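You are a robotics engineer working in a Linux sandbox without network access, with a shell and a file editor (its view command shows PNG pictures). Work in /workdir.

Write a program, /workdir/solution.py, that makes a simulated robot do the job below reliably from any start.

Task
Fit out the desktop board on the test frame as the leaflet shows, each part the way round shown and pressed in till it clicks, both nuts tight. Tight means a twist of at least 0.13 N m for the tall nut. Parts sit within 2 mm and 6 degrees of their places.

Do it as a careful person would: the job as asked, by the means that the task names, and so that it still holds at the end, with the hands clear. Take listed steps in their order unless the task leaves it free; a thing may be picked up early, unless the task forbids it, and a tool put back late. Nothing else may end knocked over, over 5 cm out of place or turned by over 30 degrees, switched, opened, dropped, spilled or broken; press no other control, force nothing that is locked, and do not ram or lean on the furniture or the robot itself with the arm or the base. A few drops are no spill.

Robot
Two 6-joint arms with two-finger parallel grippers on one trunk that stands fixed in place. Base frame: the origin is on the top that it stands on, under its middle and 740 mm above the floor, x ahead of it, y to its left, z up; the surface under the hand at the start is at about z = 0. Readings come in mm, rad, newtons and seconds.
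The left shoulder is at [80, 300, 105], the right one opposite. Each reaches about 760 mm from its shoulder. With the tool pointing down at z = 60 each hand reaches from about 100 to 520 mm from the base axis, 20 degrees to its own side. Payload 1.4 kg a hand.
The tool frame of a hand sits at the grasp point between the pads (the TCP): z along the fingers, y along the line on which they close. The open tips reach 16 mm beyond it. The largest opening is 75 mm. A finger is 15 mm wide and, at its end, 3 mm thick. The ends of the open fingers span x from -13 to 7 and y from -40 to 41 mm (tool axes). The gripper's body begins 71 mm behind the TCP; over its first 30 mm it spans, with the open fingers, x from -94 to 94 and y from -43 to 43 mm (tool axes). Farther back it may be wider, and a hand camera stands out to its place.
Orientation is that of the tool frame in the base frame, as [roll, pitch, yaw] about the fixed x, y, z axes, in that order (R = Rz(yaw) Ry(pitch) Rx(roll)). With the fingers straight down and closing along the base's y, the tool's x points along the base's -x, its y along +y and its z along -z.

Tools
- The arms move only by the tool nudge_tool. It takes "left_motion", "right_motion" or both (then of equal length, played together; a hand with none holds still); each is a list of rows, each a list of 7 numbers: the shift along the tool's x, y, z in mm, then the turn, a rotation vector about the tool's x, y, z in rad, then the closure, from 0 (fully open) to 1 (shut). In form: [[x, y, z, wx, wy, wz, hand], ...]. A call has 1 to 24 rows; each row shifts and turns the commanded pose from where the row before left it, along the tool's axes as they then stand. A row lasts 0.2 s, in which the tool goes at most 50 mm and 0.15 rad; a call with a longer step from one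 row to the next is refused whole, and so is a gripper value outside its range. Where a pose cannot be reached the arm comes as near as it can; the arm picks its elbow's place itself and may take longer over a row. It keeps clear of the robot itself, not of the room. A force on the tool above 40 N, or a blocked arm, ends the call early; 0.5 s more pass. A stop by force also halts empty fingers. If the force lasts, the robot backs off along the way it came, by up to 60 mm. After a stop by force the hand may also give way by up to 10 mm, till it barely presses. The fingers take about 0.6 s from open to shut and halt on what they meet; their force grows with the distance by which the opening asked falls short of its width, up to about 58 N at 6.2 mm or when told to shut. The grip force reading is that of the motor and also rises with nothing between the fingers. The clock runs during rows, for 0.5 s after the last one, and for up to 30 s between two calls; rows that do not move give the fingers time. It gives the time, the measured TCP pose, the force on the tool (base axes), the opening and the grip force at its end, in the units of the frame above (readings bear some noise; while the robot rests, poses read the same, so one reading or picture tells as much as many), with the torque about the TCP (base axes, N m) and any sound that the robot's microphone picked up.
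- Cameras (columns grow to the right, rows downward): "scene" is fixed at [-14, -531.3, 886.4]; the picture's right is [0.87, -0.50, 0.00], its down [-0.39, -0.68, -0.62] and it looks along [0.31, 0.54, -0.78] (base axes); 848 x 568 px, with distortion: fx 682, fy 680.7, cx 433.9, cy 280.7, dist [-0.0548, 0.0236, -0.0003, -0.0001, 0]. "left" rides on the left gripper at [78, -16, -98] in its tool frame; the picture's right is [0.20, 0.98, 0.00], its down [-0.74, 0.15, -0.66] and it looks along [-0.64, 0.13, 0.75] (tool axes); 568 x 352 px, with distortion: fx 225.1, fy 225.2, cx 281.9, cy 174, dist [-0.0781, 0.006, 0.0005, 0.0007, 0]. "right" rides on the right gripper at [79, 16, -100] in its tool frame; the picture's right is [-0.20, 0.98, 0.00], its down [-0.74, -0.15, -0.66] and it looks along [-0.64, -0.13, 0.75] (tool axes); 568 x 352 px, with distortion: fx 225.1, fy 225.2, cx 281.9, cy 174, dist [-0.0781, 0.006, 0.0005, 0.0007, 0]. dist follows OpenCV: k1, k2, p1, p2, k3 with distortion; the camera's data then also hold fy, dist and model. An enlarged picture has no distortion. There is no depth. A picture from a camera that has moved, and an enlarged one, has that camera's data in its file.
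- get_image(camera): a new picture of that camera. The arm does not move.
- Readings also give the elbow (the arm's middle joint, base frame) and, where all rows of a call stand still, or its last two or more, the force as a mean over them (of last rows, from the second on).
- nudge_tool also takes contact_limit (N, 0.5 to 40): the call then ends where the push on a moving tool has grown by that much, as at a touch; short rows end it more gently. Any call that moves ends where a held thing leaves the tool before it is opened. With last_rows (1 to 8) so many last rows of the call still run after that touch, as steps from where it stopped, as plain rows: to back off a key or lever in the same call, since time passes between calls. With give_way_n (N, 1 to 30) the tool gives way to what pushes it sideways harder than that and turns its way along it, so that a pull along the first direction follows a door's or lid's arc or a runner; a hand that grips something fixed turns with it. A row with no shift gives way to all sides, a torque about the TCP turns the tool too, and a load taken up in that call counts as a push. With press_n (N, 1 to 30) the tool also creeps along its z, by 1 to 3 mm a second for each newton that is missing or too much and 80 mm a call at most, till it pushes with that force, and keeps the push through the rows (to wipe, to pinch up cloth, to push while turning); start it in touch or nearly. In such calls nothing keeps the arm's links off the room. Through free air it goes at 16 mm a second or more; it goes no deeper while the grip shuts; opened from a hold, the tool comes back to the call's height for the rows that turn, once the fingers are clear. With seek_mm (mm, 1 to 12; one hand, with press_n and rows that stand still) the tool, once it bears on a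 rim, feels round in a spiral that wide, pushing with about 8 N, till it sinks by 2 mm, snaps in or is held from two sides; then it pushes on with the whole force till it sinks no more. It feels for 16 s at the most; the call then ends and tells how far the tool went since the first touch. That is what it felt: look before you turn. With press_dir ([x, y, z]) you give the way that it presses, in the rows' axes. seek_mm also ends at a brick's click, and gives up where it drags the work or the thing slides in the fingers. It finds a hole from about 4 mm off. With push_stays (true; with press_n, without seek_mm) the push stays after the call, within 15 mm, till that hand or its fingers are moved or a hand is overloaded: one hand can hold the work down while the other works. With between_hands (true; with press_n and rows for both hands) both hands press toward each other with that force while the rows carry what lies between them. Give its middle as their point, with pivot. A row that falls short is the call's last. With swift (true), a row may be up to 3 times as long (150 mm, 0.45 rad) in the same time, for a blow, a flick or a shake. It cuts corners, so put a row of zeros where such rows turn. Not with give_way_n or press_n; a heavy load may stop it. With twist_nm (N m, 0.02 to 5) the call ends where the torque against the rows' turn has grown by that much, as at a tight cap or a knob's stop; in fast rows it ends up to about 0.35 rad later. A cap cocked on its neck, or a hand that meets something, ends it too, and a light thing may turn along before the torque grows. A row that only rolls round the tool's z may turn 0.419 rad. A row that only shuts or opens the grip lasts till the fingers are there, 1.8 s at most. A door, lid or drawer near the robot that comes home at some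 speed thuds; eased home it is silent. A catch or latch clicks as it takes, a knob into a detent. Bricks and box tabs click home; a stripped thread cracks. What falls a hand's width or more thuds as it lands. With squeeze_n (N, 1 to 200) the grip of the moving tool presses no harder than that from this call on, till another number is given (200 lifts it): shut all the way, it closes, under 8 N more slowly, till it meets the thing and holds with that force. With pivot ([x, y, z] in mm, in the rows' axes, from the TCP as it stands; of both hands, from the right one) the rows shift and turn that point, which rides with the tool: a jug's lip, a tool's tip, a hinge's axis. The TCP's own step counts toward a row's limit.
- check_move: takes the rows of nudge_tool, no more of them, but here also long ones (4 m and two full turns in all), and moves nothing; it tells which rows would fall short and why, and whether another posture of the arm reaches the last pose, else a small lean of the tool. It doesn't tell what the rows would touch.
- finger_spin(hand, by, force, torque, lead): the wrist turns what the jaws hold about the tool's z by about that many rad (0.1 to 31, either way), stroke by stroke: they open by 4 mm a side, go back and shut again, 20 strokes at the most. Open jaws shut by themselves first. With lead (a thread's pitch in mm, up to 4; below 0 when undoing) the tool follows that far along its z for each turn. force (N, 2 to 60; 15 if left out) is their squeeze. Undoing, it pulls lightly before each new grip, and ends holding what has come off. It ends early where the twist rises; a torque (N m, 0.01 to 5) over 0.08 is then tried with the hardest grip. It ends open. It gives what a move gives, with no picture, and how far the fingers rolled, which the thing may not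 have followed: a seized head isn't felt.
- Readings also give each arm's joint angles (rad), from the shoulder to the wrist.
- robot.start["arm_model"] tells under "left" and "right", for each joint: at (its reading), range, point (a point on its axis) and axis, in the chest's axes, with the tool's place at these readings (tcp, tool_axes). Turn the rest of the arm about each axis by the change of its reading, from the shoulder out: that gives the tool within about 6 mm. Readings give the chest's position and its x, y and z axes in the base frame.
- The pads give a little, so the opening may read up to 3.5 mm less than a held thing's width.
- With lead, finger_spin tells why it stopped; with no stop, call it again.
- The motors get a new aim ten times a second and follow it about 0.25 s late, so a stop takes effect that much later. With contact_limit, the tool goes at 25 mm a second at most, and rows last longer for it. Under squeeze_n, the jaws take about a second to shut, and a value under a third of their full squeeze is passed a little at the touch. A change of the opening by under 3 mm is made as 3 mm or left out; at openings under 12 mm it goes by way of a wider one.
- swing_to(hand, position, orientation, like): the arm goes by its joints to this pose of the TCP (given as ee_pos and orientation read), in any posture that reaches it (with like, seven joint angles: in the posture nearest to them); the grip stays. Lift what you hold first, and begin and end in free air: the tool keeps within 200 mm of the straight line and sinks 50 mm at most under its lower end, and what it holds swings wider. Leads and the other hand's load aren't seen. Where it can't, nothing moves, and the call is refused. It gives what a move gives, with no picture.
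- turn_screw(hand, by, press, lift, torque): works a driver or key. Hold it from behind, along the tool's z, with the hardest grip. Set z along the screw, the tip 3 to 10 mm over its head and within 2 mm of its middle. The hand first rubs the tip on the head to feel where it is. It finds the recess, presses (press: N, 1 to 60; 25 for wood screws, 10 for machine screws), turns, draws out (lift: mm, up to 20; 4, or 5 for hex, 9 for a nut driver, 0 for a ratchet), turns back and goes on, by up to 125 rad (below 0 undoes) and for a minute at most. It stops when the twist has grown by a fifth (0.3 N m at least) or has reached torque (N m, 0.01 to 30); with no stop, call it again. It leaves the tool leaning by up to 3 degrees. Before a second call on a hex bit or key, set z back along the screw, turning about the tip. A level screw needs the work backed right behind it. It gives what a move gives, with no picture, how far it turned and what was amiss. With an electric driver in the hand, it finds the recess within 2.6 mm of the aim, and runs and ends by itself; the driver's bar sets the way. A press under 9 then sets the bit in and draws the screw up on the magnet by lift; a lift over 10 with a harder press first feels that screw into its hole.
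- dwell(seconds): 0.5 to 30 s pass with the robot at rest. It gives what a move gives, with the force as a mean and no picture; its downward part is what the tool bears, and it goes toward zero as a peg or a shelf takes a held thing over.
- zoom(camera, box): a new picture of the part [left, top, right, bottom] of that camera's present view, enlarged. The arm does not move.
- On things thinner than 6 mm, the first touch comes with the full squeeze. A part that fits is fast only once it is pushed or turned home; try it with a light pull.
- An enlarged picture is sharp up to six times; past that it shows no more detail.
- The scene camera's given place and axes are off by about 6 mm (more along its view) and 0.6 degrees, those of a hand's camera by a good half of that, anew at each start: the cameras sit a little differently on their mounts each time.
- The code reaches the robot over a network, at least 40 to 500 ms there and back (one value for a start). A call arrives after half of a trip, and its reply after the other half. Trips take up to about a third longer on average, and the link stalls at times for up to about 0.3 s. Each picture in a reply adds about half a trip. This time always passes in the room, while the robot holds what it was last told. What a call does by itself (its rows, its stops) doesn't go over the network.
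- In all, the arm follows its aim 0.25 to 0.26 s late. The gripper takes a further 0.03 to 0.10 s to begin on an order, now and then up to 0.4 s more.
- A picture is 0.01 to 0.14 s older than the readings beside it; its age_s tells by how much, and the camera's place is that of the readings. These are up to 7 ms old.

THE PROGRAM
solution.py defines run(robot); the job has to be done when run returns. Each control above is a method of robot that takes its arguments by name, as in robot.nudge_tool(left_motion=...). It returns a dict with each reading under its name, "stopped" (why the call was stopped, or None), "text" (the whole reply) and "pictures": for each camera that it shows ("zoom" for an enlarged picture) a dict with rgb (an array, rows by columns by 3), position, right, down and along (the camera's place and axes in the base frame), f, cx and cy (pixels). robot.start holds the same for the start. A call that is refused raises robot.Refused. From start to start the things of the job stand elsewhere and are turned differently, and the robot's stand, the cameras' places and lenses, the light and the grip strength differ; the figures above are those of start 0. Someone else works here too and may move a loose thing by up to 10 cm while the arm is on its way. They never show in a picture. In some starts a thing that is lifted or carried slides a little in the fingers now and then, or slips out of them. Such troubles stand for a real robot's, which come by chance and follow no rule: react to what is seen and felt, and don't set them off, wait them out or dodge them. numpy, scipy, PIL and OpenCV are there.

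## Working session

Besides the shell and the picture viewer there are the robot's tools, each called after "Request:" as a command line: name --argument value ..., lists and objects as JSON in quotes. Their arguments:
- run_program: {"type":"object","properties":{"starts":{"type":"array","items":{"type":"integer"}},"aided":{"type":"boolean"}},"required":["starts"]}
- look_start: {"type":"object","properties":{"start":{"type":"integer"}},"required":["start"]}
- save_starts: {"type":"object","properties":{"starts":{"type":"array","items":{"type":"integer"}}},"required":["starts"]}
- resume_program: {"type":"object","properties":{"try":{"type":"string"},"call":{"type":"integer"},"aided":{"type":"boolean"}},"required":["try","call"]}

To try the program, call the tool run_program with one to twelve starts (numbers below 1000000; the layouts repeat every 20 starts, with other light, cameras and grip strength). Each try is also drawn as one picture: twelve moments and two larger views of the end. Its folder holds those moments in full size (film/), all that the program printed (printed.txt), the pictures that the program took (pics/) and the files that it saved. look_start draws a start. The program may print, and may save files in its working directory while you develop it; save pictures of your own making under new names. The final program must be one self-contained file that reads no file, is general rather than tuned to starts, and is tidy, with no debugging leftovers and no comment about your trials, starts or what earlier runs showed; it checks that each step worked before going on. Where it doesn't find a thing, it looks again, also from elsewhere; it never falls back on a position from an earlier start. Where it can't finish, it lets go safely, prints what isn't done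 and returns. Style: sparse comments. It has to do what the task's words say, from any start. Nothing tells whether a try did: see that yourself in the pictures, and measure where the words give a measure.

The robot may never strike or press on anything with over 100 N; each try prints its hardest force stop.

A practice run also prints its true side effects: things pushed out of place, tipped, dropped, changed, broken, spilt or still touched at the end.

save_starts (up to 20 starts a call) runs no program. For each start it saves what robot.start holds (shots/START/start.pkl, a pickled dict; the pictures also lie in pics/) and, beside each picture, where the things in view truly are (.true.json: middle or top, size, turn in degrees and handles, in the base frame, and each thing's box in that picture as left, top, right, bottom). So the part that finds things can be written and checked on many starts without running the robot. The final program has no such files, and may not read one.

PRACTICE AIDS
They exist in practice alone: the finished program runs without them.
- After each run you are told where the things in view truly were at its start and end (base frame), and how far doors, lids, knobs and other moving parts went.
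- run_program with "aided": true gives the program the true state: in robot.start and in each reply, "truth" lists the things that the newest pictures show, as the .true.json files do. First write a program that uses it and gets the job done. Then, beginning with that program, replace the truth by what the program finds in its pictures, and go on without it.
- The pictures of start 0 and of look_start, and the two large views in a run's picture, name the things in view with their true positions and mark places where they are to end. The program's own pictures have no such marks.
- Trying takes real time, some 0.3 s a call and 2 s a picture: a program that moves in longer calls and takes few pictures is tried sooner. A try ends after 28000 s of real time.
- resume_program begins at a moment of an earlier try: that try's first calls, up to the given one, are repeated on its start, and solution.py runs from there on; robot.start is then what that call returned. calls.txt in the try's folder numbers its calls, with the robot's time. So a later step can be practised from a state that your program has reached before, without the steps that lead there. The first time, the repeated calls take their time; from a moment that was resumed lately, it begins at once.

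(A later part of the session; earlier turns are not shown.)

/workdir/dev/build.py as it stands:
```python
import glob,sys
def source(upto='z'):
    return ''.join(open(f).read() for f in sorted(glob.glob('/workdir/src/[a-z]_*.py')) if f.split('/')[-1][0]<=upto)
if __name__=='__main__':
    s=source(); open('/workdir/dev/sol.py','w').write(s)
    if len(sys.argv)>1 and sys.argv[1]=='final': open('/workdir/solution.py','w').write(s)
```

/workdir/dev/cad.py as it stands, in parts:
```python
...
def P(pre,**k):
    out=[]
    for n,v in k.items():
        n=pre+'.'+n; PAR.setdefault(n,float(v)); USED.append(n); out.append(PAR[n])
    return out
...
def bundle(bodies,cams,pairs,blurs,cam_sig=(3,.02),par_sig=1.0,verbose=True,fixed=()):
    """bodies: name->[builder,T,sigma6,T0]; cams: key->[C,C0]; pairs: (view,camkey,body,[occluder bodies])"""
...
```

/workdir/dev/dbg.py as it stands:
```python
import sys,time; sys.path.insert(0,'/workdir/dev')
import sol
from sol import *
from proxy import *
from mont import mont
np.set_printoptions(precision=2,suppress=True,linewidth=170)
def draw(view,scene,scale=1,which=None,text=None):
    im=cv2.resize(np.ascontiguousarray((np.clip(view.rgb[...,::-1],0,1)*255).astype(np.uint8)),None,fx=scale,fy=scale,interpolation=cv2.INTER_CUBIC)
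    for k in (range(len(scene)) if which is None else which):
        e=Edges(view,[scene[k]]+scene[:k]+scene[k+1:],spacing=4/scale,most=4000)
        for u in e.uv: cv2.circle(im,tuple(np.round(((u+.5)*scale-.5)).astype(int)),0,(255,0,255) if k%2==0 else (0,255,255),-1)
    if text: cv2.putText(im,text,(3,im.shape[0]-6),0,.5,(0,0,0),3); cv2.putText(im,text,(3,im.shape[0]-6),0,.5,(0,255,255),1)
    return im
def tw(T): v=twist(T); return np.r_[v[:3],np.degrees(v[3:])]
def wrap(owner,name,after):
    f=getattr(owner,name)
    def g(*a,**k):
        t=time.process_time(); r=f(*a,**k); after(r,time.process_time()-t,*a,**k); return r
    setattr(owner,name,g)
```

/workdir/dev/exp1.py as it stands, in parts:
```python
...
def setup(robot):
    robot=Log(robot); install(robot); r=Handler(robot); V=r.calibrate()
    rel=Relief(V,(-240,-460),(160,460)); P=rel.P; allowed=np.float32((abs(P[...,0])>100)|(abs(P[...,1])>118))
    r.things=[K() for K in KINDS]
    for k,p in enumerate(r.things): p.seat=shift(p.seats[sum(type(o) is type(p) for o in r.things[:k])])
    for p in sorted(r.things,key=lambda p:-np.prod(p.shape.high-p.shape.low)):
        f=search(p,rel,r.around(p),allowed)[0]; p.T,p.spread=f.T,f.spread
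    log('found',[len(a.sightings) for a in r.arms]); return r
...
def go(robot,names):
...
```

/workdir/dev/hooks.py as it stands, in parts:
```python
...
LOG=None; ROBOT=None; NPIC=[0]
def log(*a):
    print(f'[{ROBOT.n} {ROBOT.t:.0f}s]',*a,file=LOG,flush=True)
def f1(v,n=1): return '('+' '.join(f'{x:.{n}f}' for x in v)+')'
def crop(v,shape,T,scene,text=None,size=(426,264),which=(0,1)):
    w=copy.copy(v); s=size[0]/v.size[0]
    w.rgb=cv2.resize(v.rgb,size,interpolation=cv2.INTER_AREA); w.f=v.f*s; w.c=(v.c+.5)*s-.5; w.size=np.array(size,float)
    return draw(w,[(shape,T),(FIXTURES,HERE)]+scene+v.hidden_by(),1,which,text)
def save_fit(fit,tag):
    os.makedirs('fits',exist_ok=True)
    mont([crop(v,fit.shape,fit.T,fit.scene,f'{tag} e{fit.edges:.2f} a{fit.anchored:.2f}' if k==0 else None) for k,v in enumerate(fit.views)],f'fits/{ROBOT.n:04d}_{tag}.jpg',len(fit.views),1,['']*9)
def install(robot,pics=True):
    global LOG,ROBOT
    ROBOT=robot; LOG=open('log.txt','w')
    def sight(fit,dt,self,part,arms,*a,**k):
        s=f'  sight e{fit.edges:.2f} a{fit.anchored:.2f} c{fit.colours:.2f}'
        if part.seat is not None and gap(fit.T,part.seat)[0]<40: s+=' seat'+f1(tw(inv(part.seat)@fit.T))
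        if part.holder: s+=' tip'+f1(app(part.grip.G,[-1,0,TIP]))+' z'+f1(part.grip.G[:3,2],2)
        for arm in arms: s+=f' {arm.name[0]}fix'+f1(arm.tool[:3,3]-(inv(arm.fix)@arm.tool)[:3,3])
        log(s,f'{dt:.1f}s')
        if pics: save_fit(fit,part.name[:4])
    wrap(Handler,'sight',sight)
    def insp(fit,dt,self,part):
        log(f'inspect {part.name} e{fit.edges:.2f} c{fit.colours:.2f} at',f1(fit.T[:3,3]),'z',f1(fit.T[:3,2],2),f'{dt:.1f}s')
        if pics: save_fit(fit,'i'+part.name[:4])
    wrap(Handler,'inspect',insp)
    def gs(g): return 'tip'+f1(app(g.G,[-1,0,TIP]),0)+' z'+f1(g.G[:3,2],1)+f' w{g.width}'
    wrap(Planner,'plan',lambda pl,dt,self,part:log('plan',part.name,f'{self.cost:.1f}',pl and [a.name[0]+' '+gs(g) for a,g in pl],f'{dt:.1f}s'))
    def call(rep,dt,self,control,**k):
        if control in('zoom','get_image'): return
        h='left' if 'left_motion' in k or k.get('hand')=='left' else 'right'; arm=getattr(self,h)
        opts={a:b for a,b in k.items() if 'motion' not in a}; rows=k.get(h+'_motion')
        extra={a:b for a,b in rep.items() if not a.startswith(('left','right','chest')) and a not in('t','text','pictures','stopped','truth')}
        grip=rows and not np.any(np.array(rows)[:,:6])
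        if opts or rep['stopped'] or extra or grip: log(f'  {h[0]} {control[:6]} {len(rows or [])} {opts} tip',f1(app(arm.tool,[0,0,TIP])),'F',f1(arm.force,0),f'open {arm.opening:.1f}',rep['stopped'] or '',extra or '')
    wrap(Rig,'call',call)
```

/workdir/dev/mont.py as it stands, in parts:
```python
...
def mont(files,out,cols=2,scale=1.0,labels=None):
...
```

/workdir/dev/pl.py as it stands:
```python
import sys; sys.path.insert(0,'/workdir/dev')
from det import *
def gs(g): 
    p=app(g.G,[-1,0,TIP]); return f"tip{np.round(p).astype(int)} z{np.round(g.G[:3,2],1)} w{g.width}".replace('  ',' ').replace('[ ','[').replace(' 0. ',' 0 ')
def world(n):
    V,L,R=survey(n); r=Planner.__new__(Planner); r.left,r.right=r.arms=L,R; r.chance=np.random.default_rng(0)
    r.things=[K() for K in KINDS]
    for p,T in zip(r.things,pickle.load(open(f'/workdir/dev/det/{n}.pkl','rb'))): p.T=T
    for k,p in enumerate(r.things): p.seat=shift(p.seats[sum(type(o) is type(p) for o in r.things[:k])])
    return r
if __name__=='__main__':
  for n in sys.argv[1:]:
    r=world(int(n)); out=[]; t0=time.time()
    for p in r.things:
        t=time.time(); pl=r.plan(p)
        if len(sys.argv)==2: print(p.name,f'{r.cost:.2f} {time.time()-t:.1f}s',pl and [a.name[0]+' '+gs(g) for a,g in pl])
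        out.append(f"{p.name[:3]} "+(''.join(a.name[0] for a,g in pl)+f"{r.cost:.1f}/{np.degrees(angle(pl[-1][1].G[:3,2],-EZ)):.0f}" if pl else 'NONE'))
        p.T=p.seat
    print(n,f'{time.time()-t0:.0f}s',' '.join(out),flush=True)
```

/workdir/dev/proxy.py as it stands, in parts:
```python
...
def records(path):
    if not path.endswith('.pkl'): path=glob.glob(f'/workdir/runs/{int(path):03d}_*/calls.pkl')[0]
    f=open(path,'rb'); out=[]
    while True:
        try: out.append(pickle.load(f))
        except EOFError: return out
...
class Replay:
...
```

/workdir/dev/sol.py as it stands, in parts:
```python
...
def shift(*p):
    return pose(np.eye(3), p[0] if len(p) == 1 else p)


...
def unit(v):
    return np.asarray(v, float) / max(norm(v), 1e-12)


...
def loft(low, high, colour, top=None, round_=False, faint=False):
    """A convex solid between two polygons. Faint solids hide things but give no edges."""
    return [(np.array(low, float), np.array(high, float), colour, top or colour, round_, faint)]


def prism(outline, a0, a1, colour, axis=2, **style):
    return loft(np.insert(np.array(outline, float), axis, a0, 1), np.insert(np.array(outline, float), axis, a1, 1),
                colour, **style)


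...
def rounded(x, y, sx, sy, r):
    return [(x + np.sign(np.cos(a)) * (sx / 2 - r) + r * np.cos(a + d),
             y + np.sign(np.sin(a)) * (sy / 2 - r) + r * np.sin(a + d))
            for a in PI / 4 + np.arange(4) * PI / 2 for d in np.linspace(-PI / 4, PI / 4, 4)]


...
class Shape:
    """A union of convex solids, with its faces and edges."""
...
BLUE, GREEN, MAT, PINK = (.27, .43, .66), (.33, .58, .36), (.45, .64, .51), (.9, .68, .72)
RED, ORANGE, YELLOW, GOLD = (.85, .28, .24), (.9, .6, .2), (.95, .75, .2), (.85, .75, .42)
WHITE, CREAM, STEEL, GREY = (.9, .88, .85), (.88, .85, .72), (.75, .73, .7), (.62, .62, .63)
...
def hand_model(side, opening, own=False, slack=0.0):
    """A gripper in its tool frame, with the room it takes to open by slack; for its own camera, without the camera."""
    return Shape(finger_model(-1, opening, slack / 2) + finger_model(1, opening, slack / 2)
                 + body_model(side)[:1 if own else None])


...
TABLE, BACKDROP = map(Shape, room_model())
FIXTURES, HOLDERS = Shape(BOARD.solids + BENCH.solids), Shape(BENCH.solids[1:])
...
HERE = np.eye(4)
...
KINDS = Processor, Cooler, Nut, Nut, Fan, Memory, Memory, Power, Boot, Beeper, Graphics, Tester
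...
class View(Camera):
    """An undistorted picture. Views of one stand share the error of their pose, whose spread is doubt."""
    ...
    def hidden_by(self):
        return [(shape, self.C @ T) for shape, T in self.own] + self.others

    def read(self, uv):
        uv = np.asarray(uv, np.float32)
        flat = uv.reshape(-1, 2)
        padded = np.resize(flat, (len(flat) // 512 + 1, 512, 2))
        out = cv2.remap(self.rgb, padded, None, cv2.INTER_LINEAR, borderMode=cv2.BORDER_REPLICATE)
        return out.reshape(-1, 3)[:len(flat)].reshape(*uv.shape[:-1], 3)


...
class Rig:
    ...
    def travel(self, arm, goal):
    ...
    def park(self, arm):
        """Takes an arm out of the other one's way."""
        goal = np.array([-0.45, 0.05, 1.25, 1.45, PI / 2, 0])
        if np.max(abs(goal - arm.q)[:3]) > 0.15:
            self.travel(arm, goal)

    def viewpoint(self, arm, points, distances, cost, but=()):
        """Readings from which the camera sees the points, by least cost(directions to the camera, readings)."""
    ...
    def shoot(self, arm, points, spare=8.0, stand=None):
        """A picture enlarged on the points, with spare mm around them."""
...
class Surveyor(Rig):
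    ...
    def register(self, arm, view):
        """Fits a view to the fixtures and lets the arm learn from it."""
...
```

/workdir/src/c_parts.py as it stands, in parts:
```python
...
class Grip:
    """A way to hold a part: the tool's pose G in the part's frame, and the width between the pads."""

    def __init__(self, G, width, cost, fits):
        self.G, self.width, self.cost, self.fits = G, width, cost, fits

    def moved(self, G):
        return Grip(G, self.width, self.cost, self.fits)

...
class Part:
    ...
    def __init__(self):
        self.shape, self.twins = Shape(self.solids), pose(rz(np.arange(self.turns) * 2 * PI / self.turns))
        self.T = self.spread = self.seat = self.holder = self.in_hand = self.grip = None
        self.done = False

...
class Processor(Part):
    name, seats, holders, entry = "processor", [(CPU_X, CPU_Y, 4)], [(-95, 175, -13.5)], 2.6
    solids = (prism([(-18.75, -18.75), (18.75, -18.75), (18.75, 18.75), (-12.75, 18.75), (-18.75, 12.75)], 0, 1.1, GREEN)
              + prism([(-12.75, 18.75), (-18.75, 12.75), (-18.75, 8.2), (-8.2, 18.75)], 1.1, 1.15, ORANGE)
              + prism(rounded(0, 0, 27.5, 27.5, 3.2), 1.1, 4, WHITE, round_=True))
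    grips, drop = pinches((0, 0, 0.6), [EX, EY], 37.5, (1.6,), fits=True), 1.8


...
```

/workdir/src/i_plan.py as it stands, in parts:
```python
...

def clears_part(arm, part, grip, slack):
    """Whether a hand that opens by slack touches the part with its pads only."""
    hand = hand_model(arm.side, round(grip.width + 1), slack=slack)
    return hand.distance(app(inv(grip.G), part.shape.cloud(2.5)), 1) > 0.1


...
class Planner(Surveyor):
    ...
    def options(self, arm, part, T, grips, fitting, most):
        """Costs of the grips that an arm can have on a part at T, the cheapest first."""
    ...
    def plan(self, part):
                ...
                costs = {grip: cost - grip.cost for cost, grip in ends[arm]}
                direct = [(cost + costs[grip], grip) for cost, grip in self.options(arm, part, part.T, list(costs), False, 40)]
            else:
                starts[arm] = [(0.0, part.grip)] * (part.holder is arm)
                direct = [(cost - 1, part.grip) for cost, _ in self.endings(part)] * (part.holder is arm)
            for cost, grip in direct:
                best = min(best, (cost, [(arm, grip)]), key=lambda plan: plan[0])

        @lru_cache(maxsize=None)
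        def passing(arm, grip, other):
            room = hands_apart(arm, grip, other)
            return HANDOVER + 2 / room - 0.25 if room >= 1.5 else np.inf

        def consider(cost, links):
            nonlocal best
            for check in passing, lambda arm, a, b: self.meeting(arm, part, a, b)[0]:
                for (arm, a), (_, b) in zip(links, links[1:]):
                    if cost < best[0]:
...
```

View /tmp/a.png

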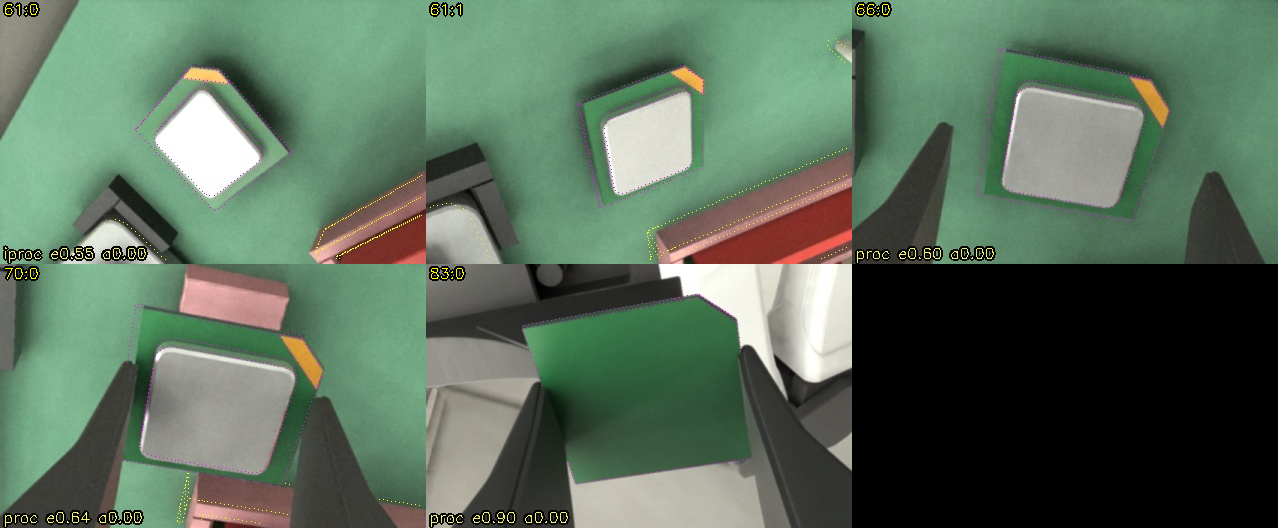

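```bash
cd /workdir && python3 - <<'E'
s=open('dev/hooks.py').read()
s=s.replace("def save_fit(fit,tag):\n","""def keep(fit,part):
    V=[dict(n=v.n,C=v.C,rough=v.rough,gain=v.arm.gain,stand=v.arm.name if v.stand is v.arm else v.n,side=v.arm.side,own=(v.op,v.own[0][1]),other=(v.op2,v.others[0][1])) for v in fit.views]
    names={id(t.shape):type(t).__name__ for t in RIG.things}
    pickle.dump(dict(n=ROBOT.n,part=type(part).__name__,T=fit.T,views=V,scene=[(names[id(s)],T) for s,T in fit.scene if id(s) in names],held=part.holder and part.holder.name,e=fit.edges,a=fit.anchored),FITS); FITS.flush()
def save_fit(fit,tag):
""")
s=s.replace("    global LOG,ROBOT\n    ROBOT=robot;","""    global LOG,ROBOT,FITS
    FITS=open('fits.pkl','wb')
    def snap(v,dt,self,arm,*a,**k):
        global RIG
        RIG=self; v.n=ROBOT.n; v.op=arm.opening; v.op2=arm.other.opening
    wrap(Rig,'snap',snap)
    ROBOT=robot;""")
s=s.replace("        if pics: save_fit(fit,part.name[:4])","        keep(fit,part)\n        if pics: save_fit(fit,part.name[:4])")
s=s.replace("        if pics: save_fit(fit,'i'+part.name[:4])","        keep(fit,part)\n        if pics: save_fit(fit,'i'+part.name[:4])")
open('dev/hooks.py','w').write(s)
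E
cat > dev/refit.py <<'E'
"""refit(builder, kind, runs): bundle-fit a parametric part model to logged fits"""
import sys; sys.path.insert(0,'/workdir/dev')
from hooks import *
import cad
from cad import P
SHAPES={K.__name__:K().shape for K in KINDS}
def fits(d):
    f=open(d+'/fits.pkl','rb'); out=[]
    while True:
        try: out.append(pickle.load(f))
        except EOFError: return out
def views_of(rec,R):
    out=[]
    for w in rec['views']:
        v=View(list(dec(R[w['n']][2])['pictures'].values())[0],w['rough'],w['gain']); v.C=w['C']; v.stand=w['stand']; v.n=w['n']
        v.own=[(hand_model(w['side'],round(2*w['own'][0])/2,True),w['own'][1])]; v.others=[(hand_model(-w['side'],round(w['other'][0])),w['other'][1])]; out.append(v)
    return out
def load(runs,kind,keep=lambda r:True):
    out=[]
    for run in runs:
        for d in sorted(glob.glob(f'/workdir/runs/{run}*')):
            if not os.path.exists(d+'/fits.pkl'): continue
            F=[r for r in fits(d) if r['part']==kind and keep(r)]
            if F:
                R=records(d+'/calls.pkl')
                for r in F: r['V']=views_of(r,R); r['S']=[(TABLE,HERE)]+[(SHAPES[k],T) for k,T in r['scene']]; r['dir']=d; out.append(r)
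    return out
def refit(builder,recs,blurs=(1,.8,.6,.5,.4,.3,.3,.25,.25,.2,.2),fixed=(),show=8,sig=1.0,size=(380,235)):
    bodies={};cams={};pairs=[]
    for i,r in enumerate(recs):
        bodies[i]=[builder,r['T'],[1.5,1.5,1.5,.05,.05,.05],r['T']]
        for v in r['V']:
            cams[i,v.stand]=[v.C,v.C,(.7,.003)]; pairs.append((v,(i,v.stand),i,[(FIXTURES,HERE)]+r['S']+v.hidden_by()))
    cad.bundle(bodies,cams,pairs,blurs,par_sig=sig,fixed=fixed)
    sh=Shape(builder())
    if show: mont([crop(v,sh,bodies[b][1],occ[1:],size=size,which=(0,)) for v,c,b,occ in pairs[::len(pairs)//show or 1][:show]],'/tmp/a.png',4 if size[0]<400 else 2,1)
    return bodies
E
cat > /tmp/rp.py <<'E'
import sys,os; sys.path.insert(0,'/workdir/dev')
from exp1 import *
import exp1
os.chdir('/workdir/runs/010_start0')
exp1.Log=lambda r:r
try: go(Replay(10),['processor'])
except End as e: print(e)
E
python3 /tmp/rp.py; cat > /tmp/f.py <<'E'
import sys; sys.path.insert(0,'/workdir/dev')
from refit import *
def cpu():
    a,t,c,c2=P('C3',a=18.75,t=1.1,c=12.75,c2=8.2); s,r,h,b=P('C3',s=28.5,r=3.2,h=4,b=.5)
    return (prism([(-a,-a),(a,-a),(a,a),(-c,a),(-a,c)],0,t,GREEN)+prism([(-c,a),(-a,c),(-a,c2),(-c2,a)],t,t+.05,ORANGE)
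      +prism(rounded(0,0,s,s,r),t,h-b,STEEL,round_=True)+loft(np.insert(rounded(0,0,s,s,r),2,h-b,1),np.insert(rounded(0,0,s-2*b,s-2*b,r-b),2,h,1),STEEL,round_=True))
R=load(['010'],'Processor'); print(len(R))
refit(cpu,R,fixed=('C3.a',),show=4,size=(568,351))
E
python3 /tmp/f.py
```

```text
15
1 0.516; 0.8 0.566; 0.6 0.66; 0.5 0.657; 0.4 0.677; 0.3 0.689; 0.3 0.706; 0.25 0.71; 0.25 0.725; 0.2 0.73; 0.2 0.762; 
C3: t=1.41 c=12.90 c2=8.38 s=27.01 r=2.86 h=4.08 b=-0.02 
```

View /tmp/a.png

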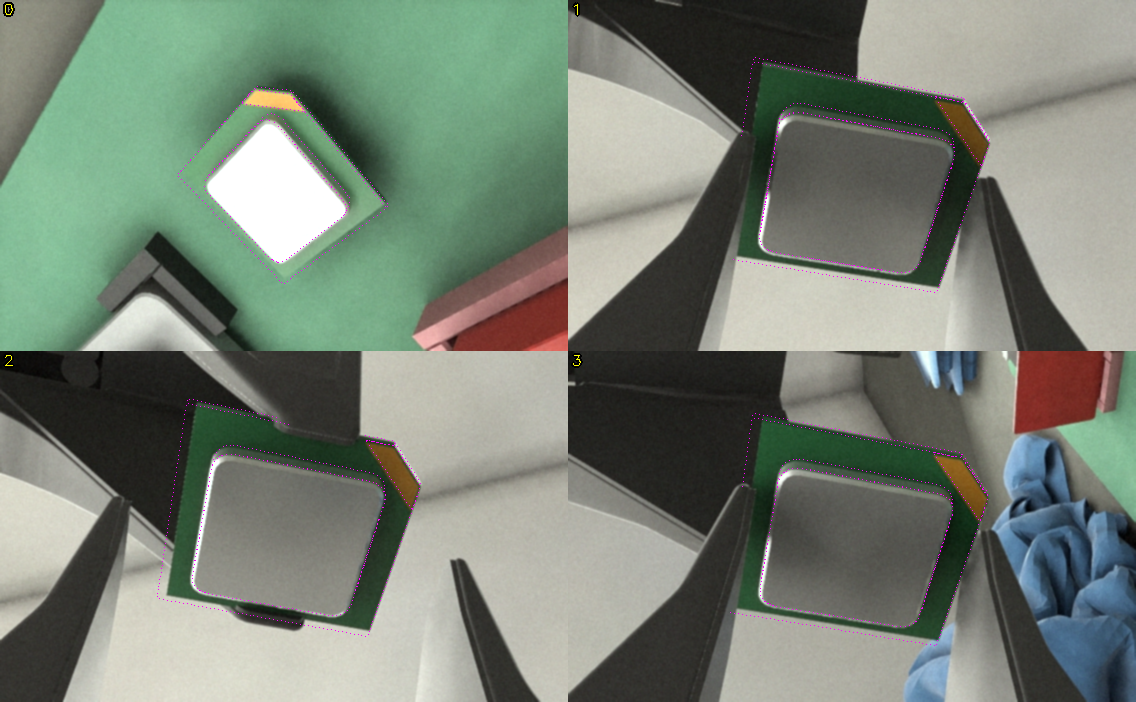

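```bash
cd /workdir && cat > /tmp/f.py <<'E'
import sys; sys.path.insert(0,'/workdir/dev')
from refit import *
def cpu():
    a,t,c,c2=P('C4',a=18.75,t=1.1,c=12.75,c2=8.2); s,r,h,b,x,y=P('C4',s=28.6,r=3.2,h=4,b=.5,x=.8,y=-.8)
    return (prism([(-a,-a),(a,-a),(a,a),(-c,a),(-a,c)],0,t,GREEN)+prism([(-c,a),(-a,c),(-a,c2),(-c2,a)],t,t+.05,ORANGE)
      +prism(rounded(x,y,s,s,r),t,h-b,STEEL,round_=True)+loft(np.insert(rounded(x,y,s,s,r),2,h-b,1),np.insert(rounded(x,y,s-2*b,s-2*b,r-b),2,h,1),STEEL,round_=True))
R=load(['010'],'Processor'); print(len(R))
for r in R:
    if r['e']<.8:
        c=r['V'][0].C[:3,3]; r['T']=shift(unit(r['T'][:3,3]-c)*3)@r['T']@shift(-.7,.7,0)
refit(cpu,R,blurs=(1.5,1.5,1.2,1,1,.8,.6,.5,.4,.3,.3,.25,.25,.2,.2),fixed=('C4.a',),show=4,size=(568,351))
E
python3 /tmp/f.py
```

```text
15
1.5 0.325; 1.5 0.597; 1.2 0.663; 1 0.714; 1 0.744; 0.8 0.75; 0.6 0.775; 0.5 0.799; 0.4 0.826; 0.3 0.857; 0.3 0.868; 0.25 0.87; 0.25 0.876; 0.2 0.876; 0.2 0.884; 
C4: t=1.37 c=12.74 c2=7.75 s=28.16 r=2.98 h=3.91 b=-0.01 x=0.94 y=-0.93 
```

View /tmp/a.png

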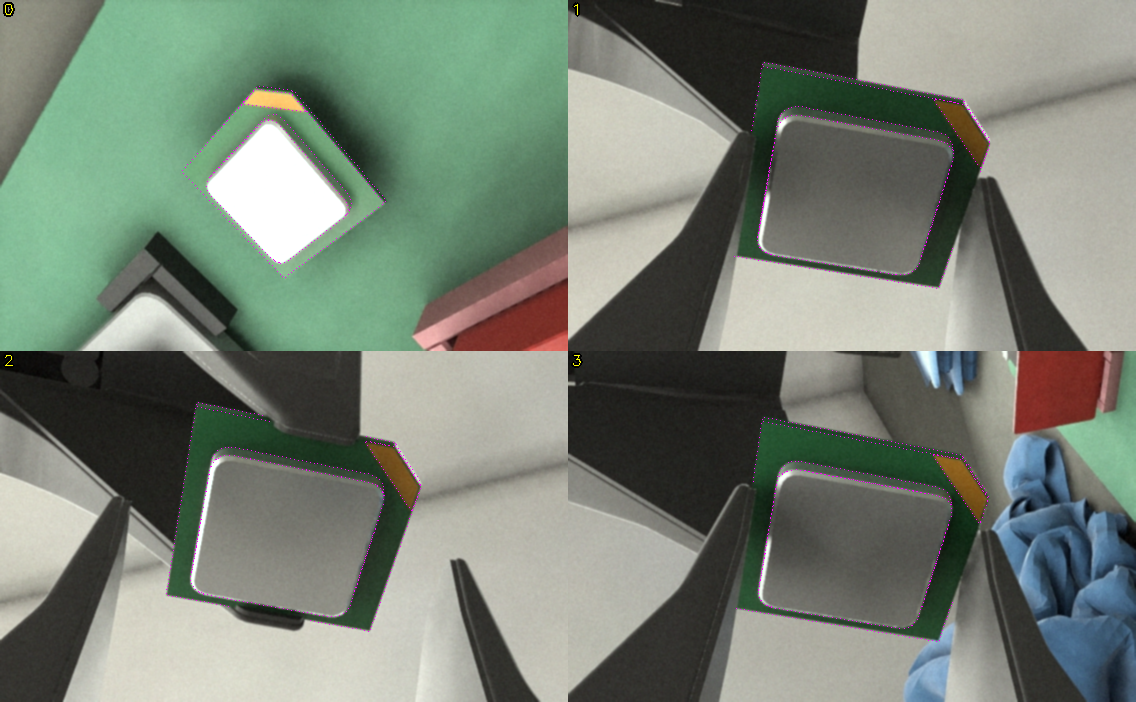

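```bash
cd /workdir && python3 - <<'E'
import re
def sub(f,a,b):
    s=open(f).read(); assert s.count(a)==1,(f,a,s.count(a)); open(f,'w').write(s.replace(a,b))
sub('src/c_parts.py','''0, 1.1, GREEN)
              + prism([(-12.75, 18.75), (-18.75, 12.75), (-18.75, 8.2), (-8.2, 18.75)], 1.1, 1.15, ORANGE)
              + prism(rounded(0, 0, 27.5, 27.5, 3.2), 1.1, 4, WHITE, round_=True))''','''0, 1.4, GREEN)
              + prism([(-12.75, 18.75), (-18.75, 12.75), (-18.75, 7.75), (-7.75, 18.75)], 1.4, 1.45, ORANGE)
              + prism(rounded(1, -1, 28.1, 28.1, 3), 1.4, 3.95, STEEL, round_=True))''')
sub('src/c_parts.py','''    def __init__(self, G, width, cost, fits):
        self.G, self.width, self.cost, self.fits = G, width, cost, fits

    def moved(self, G):
        return Grip(G, self.width, self.cost, self.fits)''','''    def __init__(self, G, width, cost, fits, plain=None):
        self.G, self.width, self.cost, self.fits, self.plain = G, width, cost, fits, plain or self

    def moved(self, G):
        return Grip(G, self.width, self.cost, self.fits, self.plain)''')
sub('src/i_plan.py','def clears_part(arm, part, grip, slack):','@lru_cache(maxsize=None)\ndef clears_part(arm, part, grip, slack):')
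sub('src/i_plan.py','clears_part(arm, part, grip, slack):\n                    room','clears_part(arm, part, grip.plain, slack):\n                    room')
E
cat > dev/ed.py <<'E'
def sub(f,a,b,n=1):
    f='/workdir/'+f; s=open(f).read(); assert s.count(a)==n,(f,a,s.count(a)); open(f,'w').write(s.replace(a,b))
E
python3 dev/build.py; cat > /tmp/f.py <<'E'
import sys; sys.path.insert(0,'/workdir/dev')
from pl import *
r=world(0); p=[t for t in r.things if t.name=='beeper'][0]
for t in r.things[:9]: t.T=t.seat
print(p.T)
for a in r.arms:
    e=r.options(a,p,p.seat,[g for g in p.grips if g.fits],True,24); s=r.options(a,p,p.T,p.grips,False,120)
    print(a.name,len(e),len(s)); print([(round(c,1),gs(g)) for c,g in e[:4]]); print([(round(c,1),gs(g)) for c,g in s[:6]])
print(sum(clears_part(r.left,p,g,6.) for g in p.grips),len(p.grips), sum(clears_part(r.left,p,g,6.) for g in p.grips if not g.fits))
E
python3 /tmp/f.py
```

```text
[[  -0.2     0.1     0.98   20.12]
 [   0.77    0.63    0.09 -282.3 ]
 [  -0.6     0.77   -0.2   -10.73]
 [   0.      0.      0.      1.  ]]
left 24 0
[(np.float64(0.2), 'tip[0 0 13] z[0. 0 -1.] w12'), (np.float64(0.3), 'tip[0 -1 13] z[-0.1 -0.2 -1. ] w12'), (np.float64(0.3), 'tip[1 -1 13] z[0.2 -0.2 -1. ] w12'), (np.float64(0.3), 'tip[1 -1 13] z[0.2 -0.1 -1. ] w12')]
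[]
right 21 2
[(np.float64(0.5), 'tip[1 1 13] z[0.2 0.2 -1. ] w12'), (np.float64(0.5), 'tip[1 1 13] z[0.2 0.1 -1. ] w12'), (np.float64(0.5), 'tip[1 1 13] z[0.1 0.2 -1. ] w12'), (np.float64(0.5), 'tip[1 0 13] z[0.3 0.1 -1. ] w12')]
[(np.float64(0.6), 'tip[3 -3 19] z[0.7 -0.7 0.3] w12'), (np.float64(0.9), 'tip[3 -3 18] z[0.7 -0.7 0 ] w12')]
610 720 34
```

```bash
cd /workdir && cat >> dev/exp1.py <<'E'
def calib(robot,N=45):
    r=setup(robot); ch=np.random.default_rng(5); out=[]
    for arm in r.arms:
        for k in range(N):
            try:
                a=ch.uniform(0,2*PI); e=ch.uniform(.4,1.5); way=np.array([np.cos(a)*np.cos(e),np.sin(a)*np.cos(e),np.sin(e)]); roll=ch.uniform(-1.8,1.8)
                t=np.array([[ch.uniform(-60,60),ch.uniform(-80,80),5]]); q0=arm.q
                r.travel(arm,r.viewpoint(arm,t,[ch.choice([130,160,200,260])],lambda ways,q:8*(1-ways@way)+.5*abs(q[:,5]-roll)))
                v=r.shoot(arm,t,90); C0=v.C; ok=r.register(arm,v); log(arm.name,k,ok,f1(tw(inv(C0)@v.C)))
                if ok: out.append(dict(side=arm.side,q0=q0,S=arm.sightings[-1],n=v.n))
            except Trouble as e: log(e)
        r.park(arm)
    pickle.dump((out,[dict(side=a.side,S=a.sightings,stated=a.stated_mount,mount=a.mount) for a in r.arms]),open('calib.pkl','wb'))
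E
cat > solution.py <<'E'
import sys,os; sys.path.insert(0,'/workdir/dev')
from exp1 import *
def run(robot):
    n=int(os.getcwd().split('start')[-1])
    if n==0: go(robot,['processor','cooler','nut','fan'])
    elif n==1: go(robot,['memory','boot','test','power','graphics'])
    else: calib(robot)
E
```

```text
(no output)
```

Request:
run_program --starts '[0,1,2]'

```text
start 0: the program ran to its end; ended at 217 s after 136 calls; force stops 0; side effects: dt cooler is still touched; picture: runs/011_start0/film.png
truly, at the start (base frame, mm): desktop processor middle [260.0, 175.0, 18.0], turned -90.0 degrees; finned cooler middle [437.0, 224.0, 25.0], turned -105.0 degrees; tall nut middle [234.0, 278.0, 15.0], turned 146.0 degrees; tall nut middle [206.0, 213.0, 14.0], turned 144.0 degrees; cooler fan middle [417.0, 329.0, 16.0], turned 103.0 degrees; red memory stick middle [370.0, 250.0, 24.0], turned -90.0 degrees; red memory stick middle [320.0, 250.0, 24.0], turned -90.0 degrees; graphics card middle [298.0, -214.0, 18.0], turned -90.0 degrees; red test card middle [413.0, -250.0, 36.0], turned -90.0 degrees; power module middle [439.0, -353.0, 14.0], turned -85.0 degrees; beeper middle [387.0, -282.0, 14.0], turned -78.0 degrees; yellow boot stick middle [285.0, -315.0, 32.0], turned -90.0 degrees; rumpled work t-shirt middle [592.0, -207.0, 44.0], its own corners (two of the hem, then the upper outer ends) [[498.0, -215.0, 3.0], [602.0, -189.0, 2.0], [511.0, -336.0, 12.0], [523.0, -148.0, 1.0]], the middle of its top edge [702.0, -239.0, 5.0], 12% lying open; desktop leaflet middle [625.0, 147.0, 133.0], turned -89.0 degrees; folded work t-shirt middle [394.0, -589.0, 29.0], turned -89.0 degrees; folded work t-shirt middle [411.0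, -584.0, 9.0], turned -91.0 degrees
truly, at the end (base frame, mm): desktop processor middle [363.0, -18.0, 36.0], turned -90.0 degrees; finned cooler middle [362.0, -17.0, 71.0], turned -90.0 degrees; tall nut middle [234.0, 278.0, 15.0], turned 146.0 degrees; tall nut middle [206.0, 213.0, 14.0], turned 144.0 degrees; cooler fan middle [417.0, 329.0, 16.0], turned 103.0 degrees; red memory stick middle [370.0, 250.0, 24.0], turned -90.0 degrees; red memory stick middle [320.0, 250.0, 24.0], turned -90.0 degrees; graphics card middle [298.0, -214.0, 18.0], turned -90.0 degrees; red test card middle [413.0, -250.0, 36.0], turned -90.0 degrees; power module middle [439.0, -353.0, 14.0], turned -88.0 degrees; beeper middle [387.0, -282.0, 14.0], turned -78.0 degrees; yellow boot stick middle [285.0, -315.0, 32.0], turned -90.0 degrees; test frame middle [355.0, 0.0, 29.0], turned -90.0 degrees; green work board middle [345.0, 0.0, 11.0], turned -90.0 degrees; folded work t-shirt middle [394.0, -589.0, 29.0], turned -89.0 degrees; folded work t-shirt middle [411.0, -584.0, 9.0], turned -91.0 degrees

start 1: the program ran to its end; ended at 196 s after 153 calls; force stops 1, the hardest at 40 N; side effects: dt memory is still touched; picture: runs/011_start1/film.png
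truly, at the start (base frame, mm): desktop processor middle [260.0, 75.0, 18.0], turned -90.0 degrees; finned cooler middle [440.0, 100.0, 25.0], turned -90.0 degrees; tall nut middle [220.0, 311.0, 7.0], turned -54.0 degrees; tall nut middle [188.0, 219.0, 7.0], turned 172.0 degrees; cooler fan middle [444.0, 190.0, 16.0], turned -177.0 degrees; red memory stick middle [370.0, 150.0, 24.0], turned -90.0 degrees; red memory stick middle [320.0, 150.0, 24.0], turned -90.0 degrees; graphics card middle [209.0, -41.0, 16.0], turned -80.0 degrees; red test card middle [413.0, -350.0, 36.0], turned -90.0 degrees; power module middle [190.0, -359.0, 11.0], turned -180.0 degrees; beeper middle [317.0, -293.0, 14.0], turned 85.0 degrees; yellow boot stick middle [285.0, -415.0, 32.0], turned -90.0 degrees; rumpled work t-shirt middle [592.0, -307.0, 44.0], its own corners (two of the hem, then the upper outer ends) [[498.0, -315.0, 3.0], [602.0, -289.0, 2.0], [511.0, -436.0, 12.0], [523.0, -248.0, 1.0]], the middle of its top edge [702.0, -339.0, 5.0], 12% lying open; test frame middle [355.0, -100.0, 29.0], turned -90.0 degrees; green work board middle [345.0, -100.0, 11.0], turned -90.0 degrees; desktop leaflet middle [625.0, 140.0, 133.0], turned -87.0 degrees
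truly, at the end (base frame, mm): desktop processor middle [260.0, 75.0, 18.0], turned -90.0 degrees; finned cooler middle [440.0, 100.0, 25.0], turned -90.0 degrees; tall nut middle [220.0, 311.0, 7.0], turned -54.0 degrees; tall nut middle [188.0, 219.0, 7.0], turned 172.0 degrees; cooler fan middle [444.0, 190.0, 16.0], turned -177.0 degrees; red memory stick middle [309.0, -124.0, 52.0], turned -90.0 degrees; red memory stick middle [282.0, -122.0, 65.0], turned -90.0 degrees; graphics card middle [209.0, -41.0, 16.0], turned -80.0 degrees; red test card middle [413.0, -350.0, 36.0], turned -90.0 degrees; power module middle [189.0, -359.0, 11.0], turned -180.0 degrees; beeper middle [317.0, -293.0, 14.0], turned 85.0 degrees; yellow boot stick middle [285.0, -415.0, 32.0], turned -90.0 degrees; test frame middle [355.0, -100.0, 29.0], turned -90.0 degrees; green work board middle [345.0, -100.0, 11.0], turned -90.0 degrees; folded work t-shirt middle [394.0, -689.0, 29.0], turned -89.0 degrees; rumpled work t-shirt middle [592.0, -307.0, 44.0], its own corners (two of the hem, then the upper outer ends) [[498.0, -315.0, 3.0], [602.0, -289.0, 2.0], [511.0, -436.0, 12.0], [523.0, -248.0, 1.0]], the middle of its top edge [702.0, -339.0, 5.0], 12% lying open

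start 2: the program ran to its end; ended at 547 s after 252 calls; force stops 0; side effects: none; picture: runs/011_start2/film.png
truly, at the start (base frame, mm): desktop processor middle [260.0, 75.0, 18.0], turned -90.0 degrees; finned cooler middle [448.0, 117.0, 25.0], turned 152.0 degrees; tall nut middle [229.0, 280.0, 13.0], turned 157.0 degrees; tall nut middle [199.0, 205.0, 12.0], turned -168.0 degrees; cooler fan middle [440.0, 215.0, 16.0], turned -90.0 degrees; red memory stick middle [370.0, 150.0, 24.0], turned -90.0 degrees; red memory stick middle [320.0, 150.0, 24.0], turned -90.0 degrees; graphics card middle [252.0, -286.0, 16.0], turned -179.0 degrees; red test card middle [413.0, -350.0, 36.0], turned -90.0 degrees; power module middle [202.0, -447.0, 13.0], turned 180.0 degrees; beeper middle [452.0, -382.0, 14.0], turned 36.0 degrees; yellow boot stick middle [285.0, -415.0, 32.0], turned -90.0 degrees; rumpled work t-shirt middle [592.0, -307.0, 44.0], its own corners (two of the hem, then the upper outer ends) [[498.0, -315.0, 3.0], [602.0, -289.0, 2.0], [511.0, -436.0, 12.0], [523.0, -248.0, 1.0]], the middle of its top edge [702.0, -339.0, 5.0], 12% lying open; test frame middle [355.0, -100.0, 29.0], turned -90.0 degrees; green work board middle [345.0, -100.0, 11.0], turned -90.0 degrees; desktop leaflet middle [631.0, 71.0, 133.0], turned -91.0 degrees
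truly, at the end (base frame, mm): desktop processor middle [260.0, 75.0, 18.0], turned -90.0 degrees; finned cooler middle [448.0, 117.0, 25.0], turned 152.0 degrees; tall nut middle [229.0, 280.0, 13.0], turned 157.0 degrees; tall nut middle [199.0, 205.0, 12.0], turned -168.0 degrees; cooler fan middle [440.0, 215.0, 16.0], turned -90.0 degrees; red memory stick middle [370.0, 150.0, 24.0], turned -90.0 degrees; red memory stick middle [320.0, 150.0, 24.0], turned -90.0 degrees; graphics card middle [252.0, -286.0, 16.0], turned -179.0 degrees; red test card middle [413.0, -350.0, 36.0], turned -90.0 degrees; power module middle [202.0, -447.0, 13.0], turned 180.0 degrees; beeper middle [452.0, -382.0, 14.0], turned 36.0 degrees; yellow boot stick middle [285.0, -415.0, 32.0], turned -90.0 degrees; folded work t-shirt middle [394.0, -689.0, 29.0], turned -89.0 degrees; rumpled work t-shirt middle [592.0, -307.0, 44.0], its own corners (two of the hem, then the upper outer ends) [[498.0, -315.0, 3.0], [602.0, -289.0, 2.0], [511.0, -436.0, 12.0], [523.0, -248.0, 1.0]], the middle of its top edge [702.0, -339.0, 5.0], 12% lying open; folded work t-shirt middle [411.0, -684.0, 9.0], turned -91.0 degrees; test frame middle [355.0, -100.0, 29.0], turned -90.0 degrees
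```

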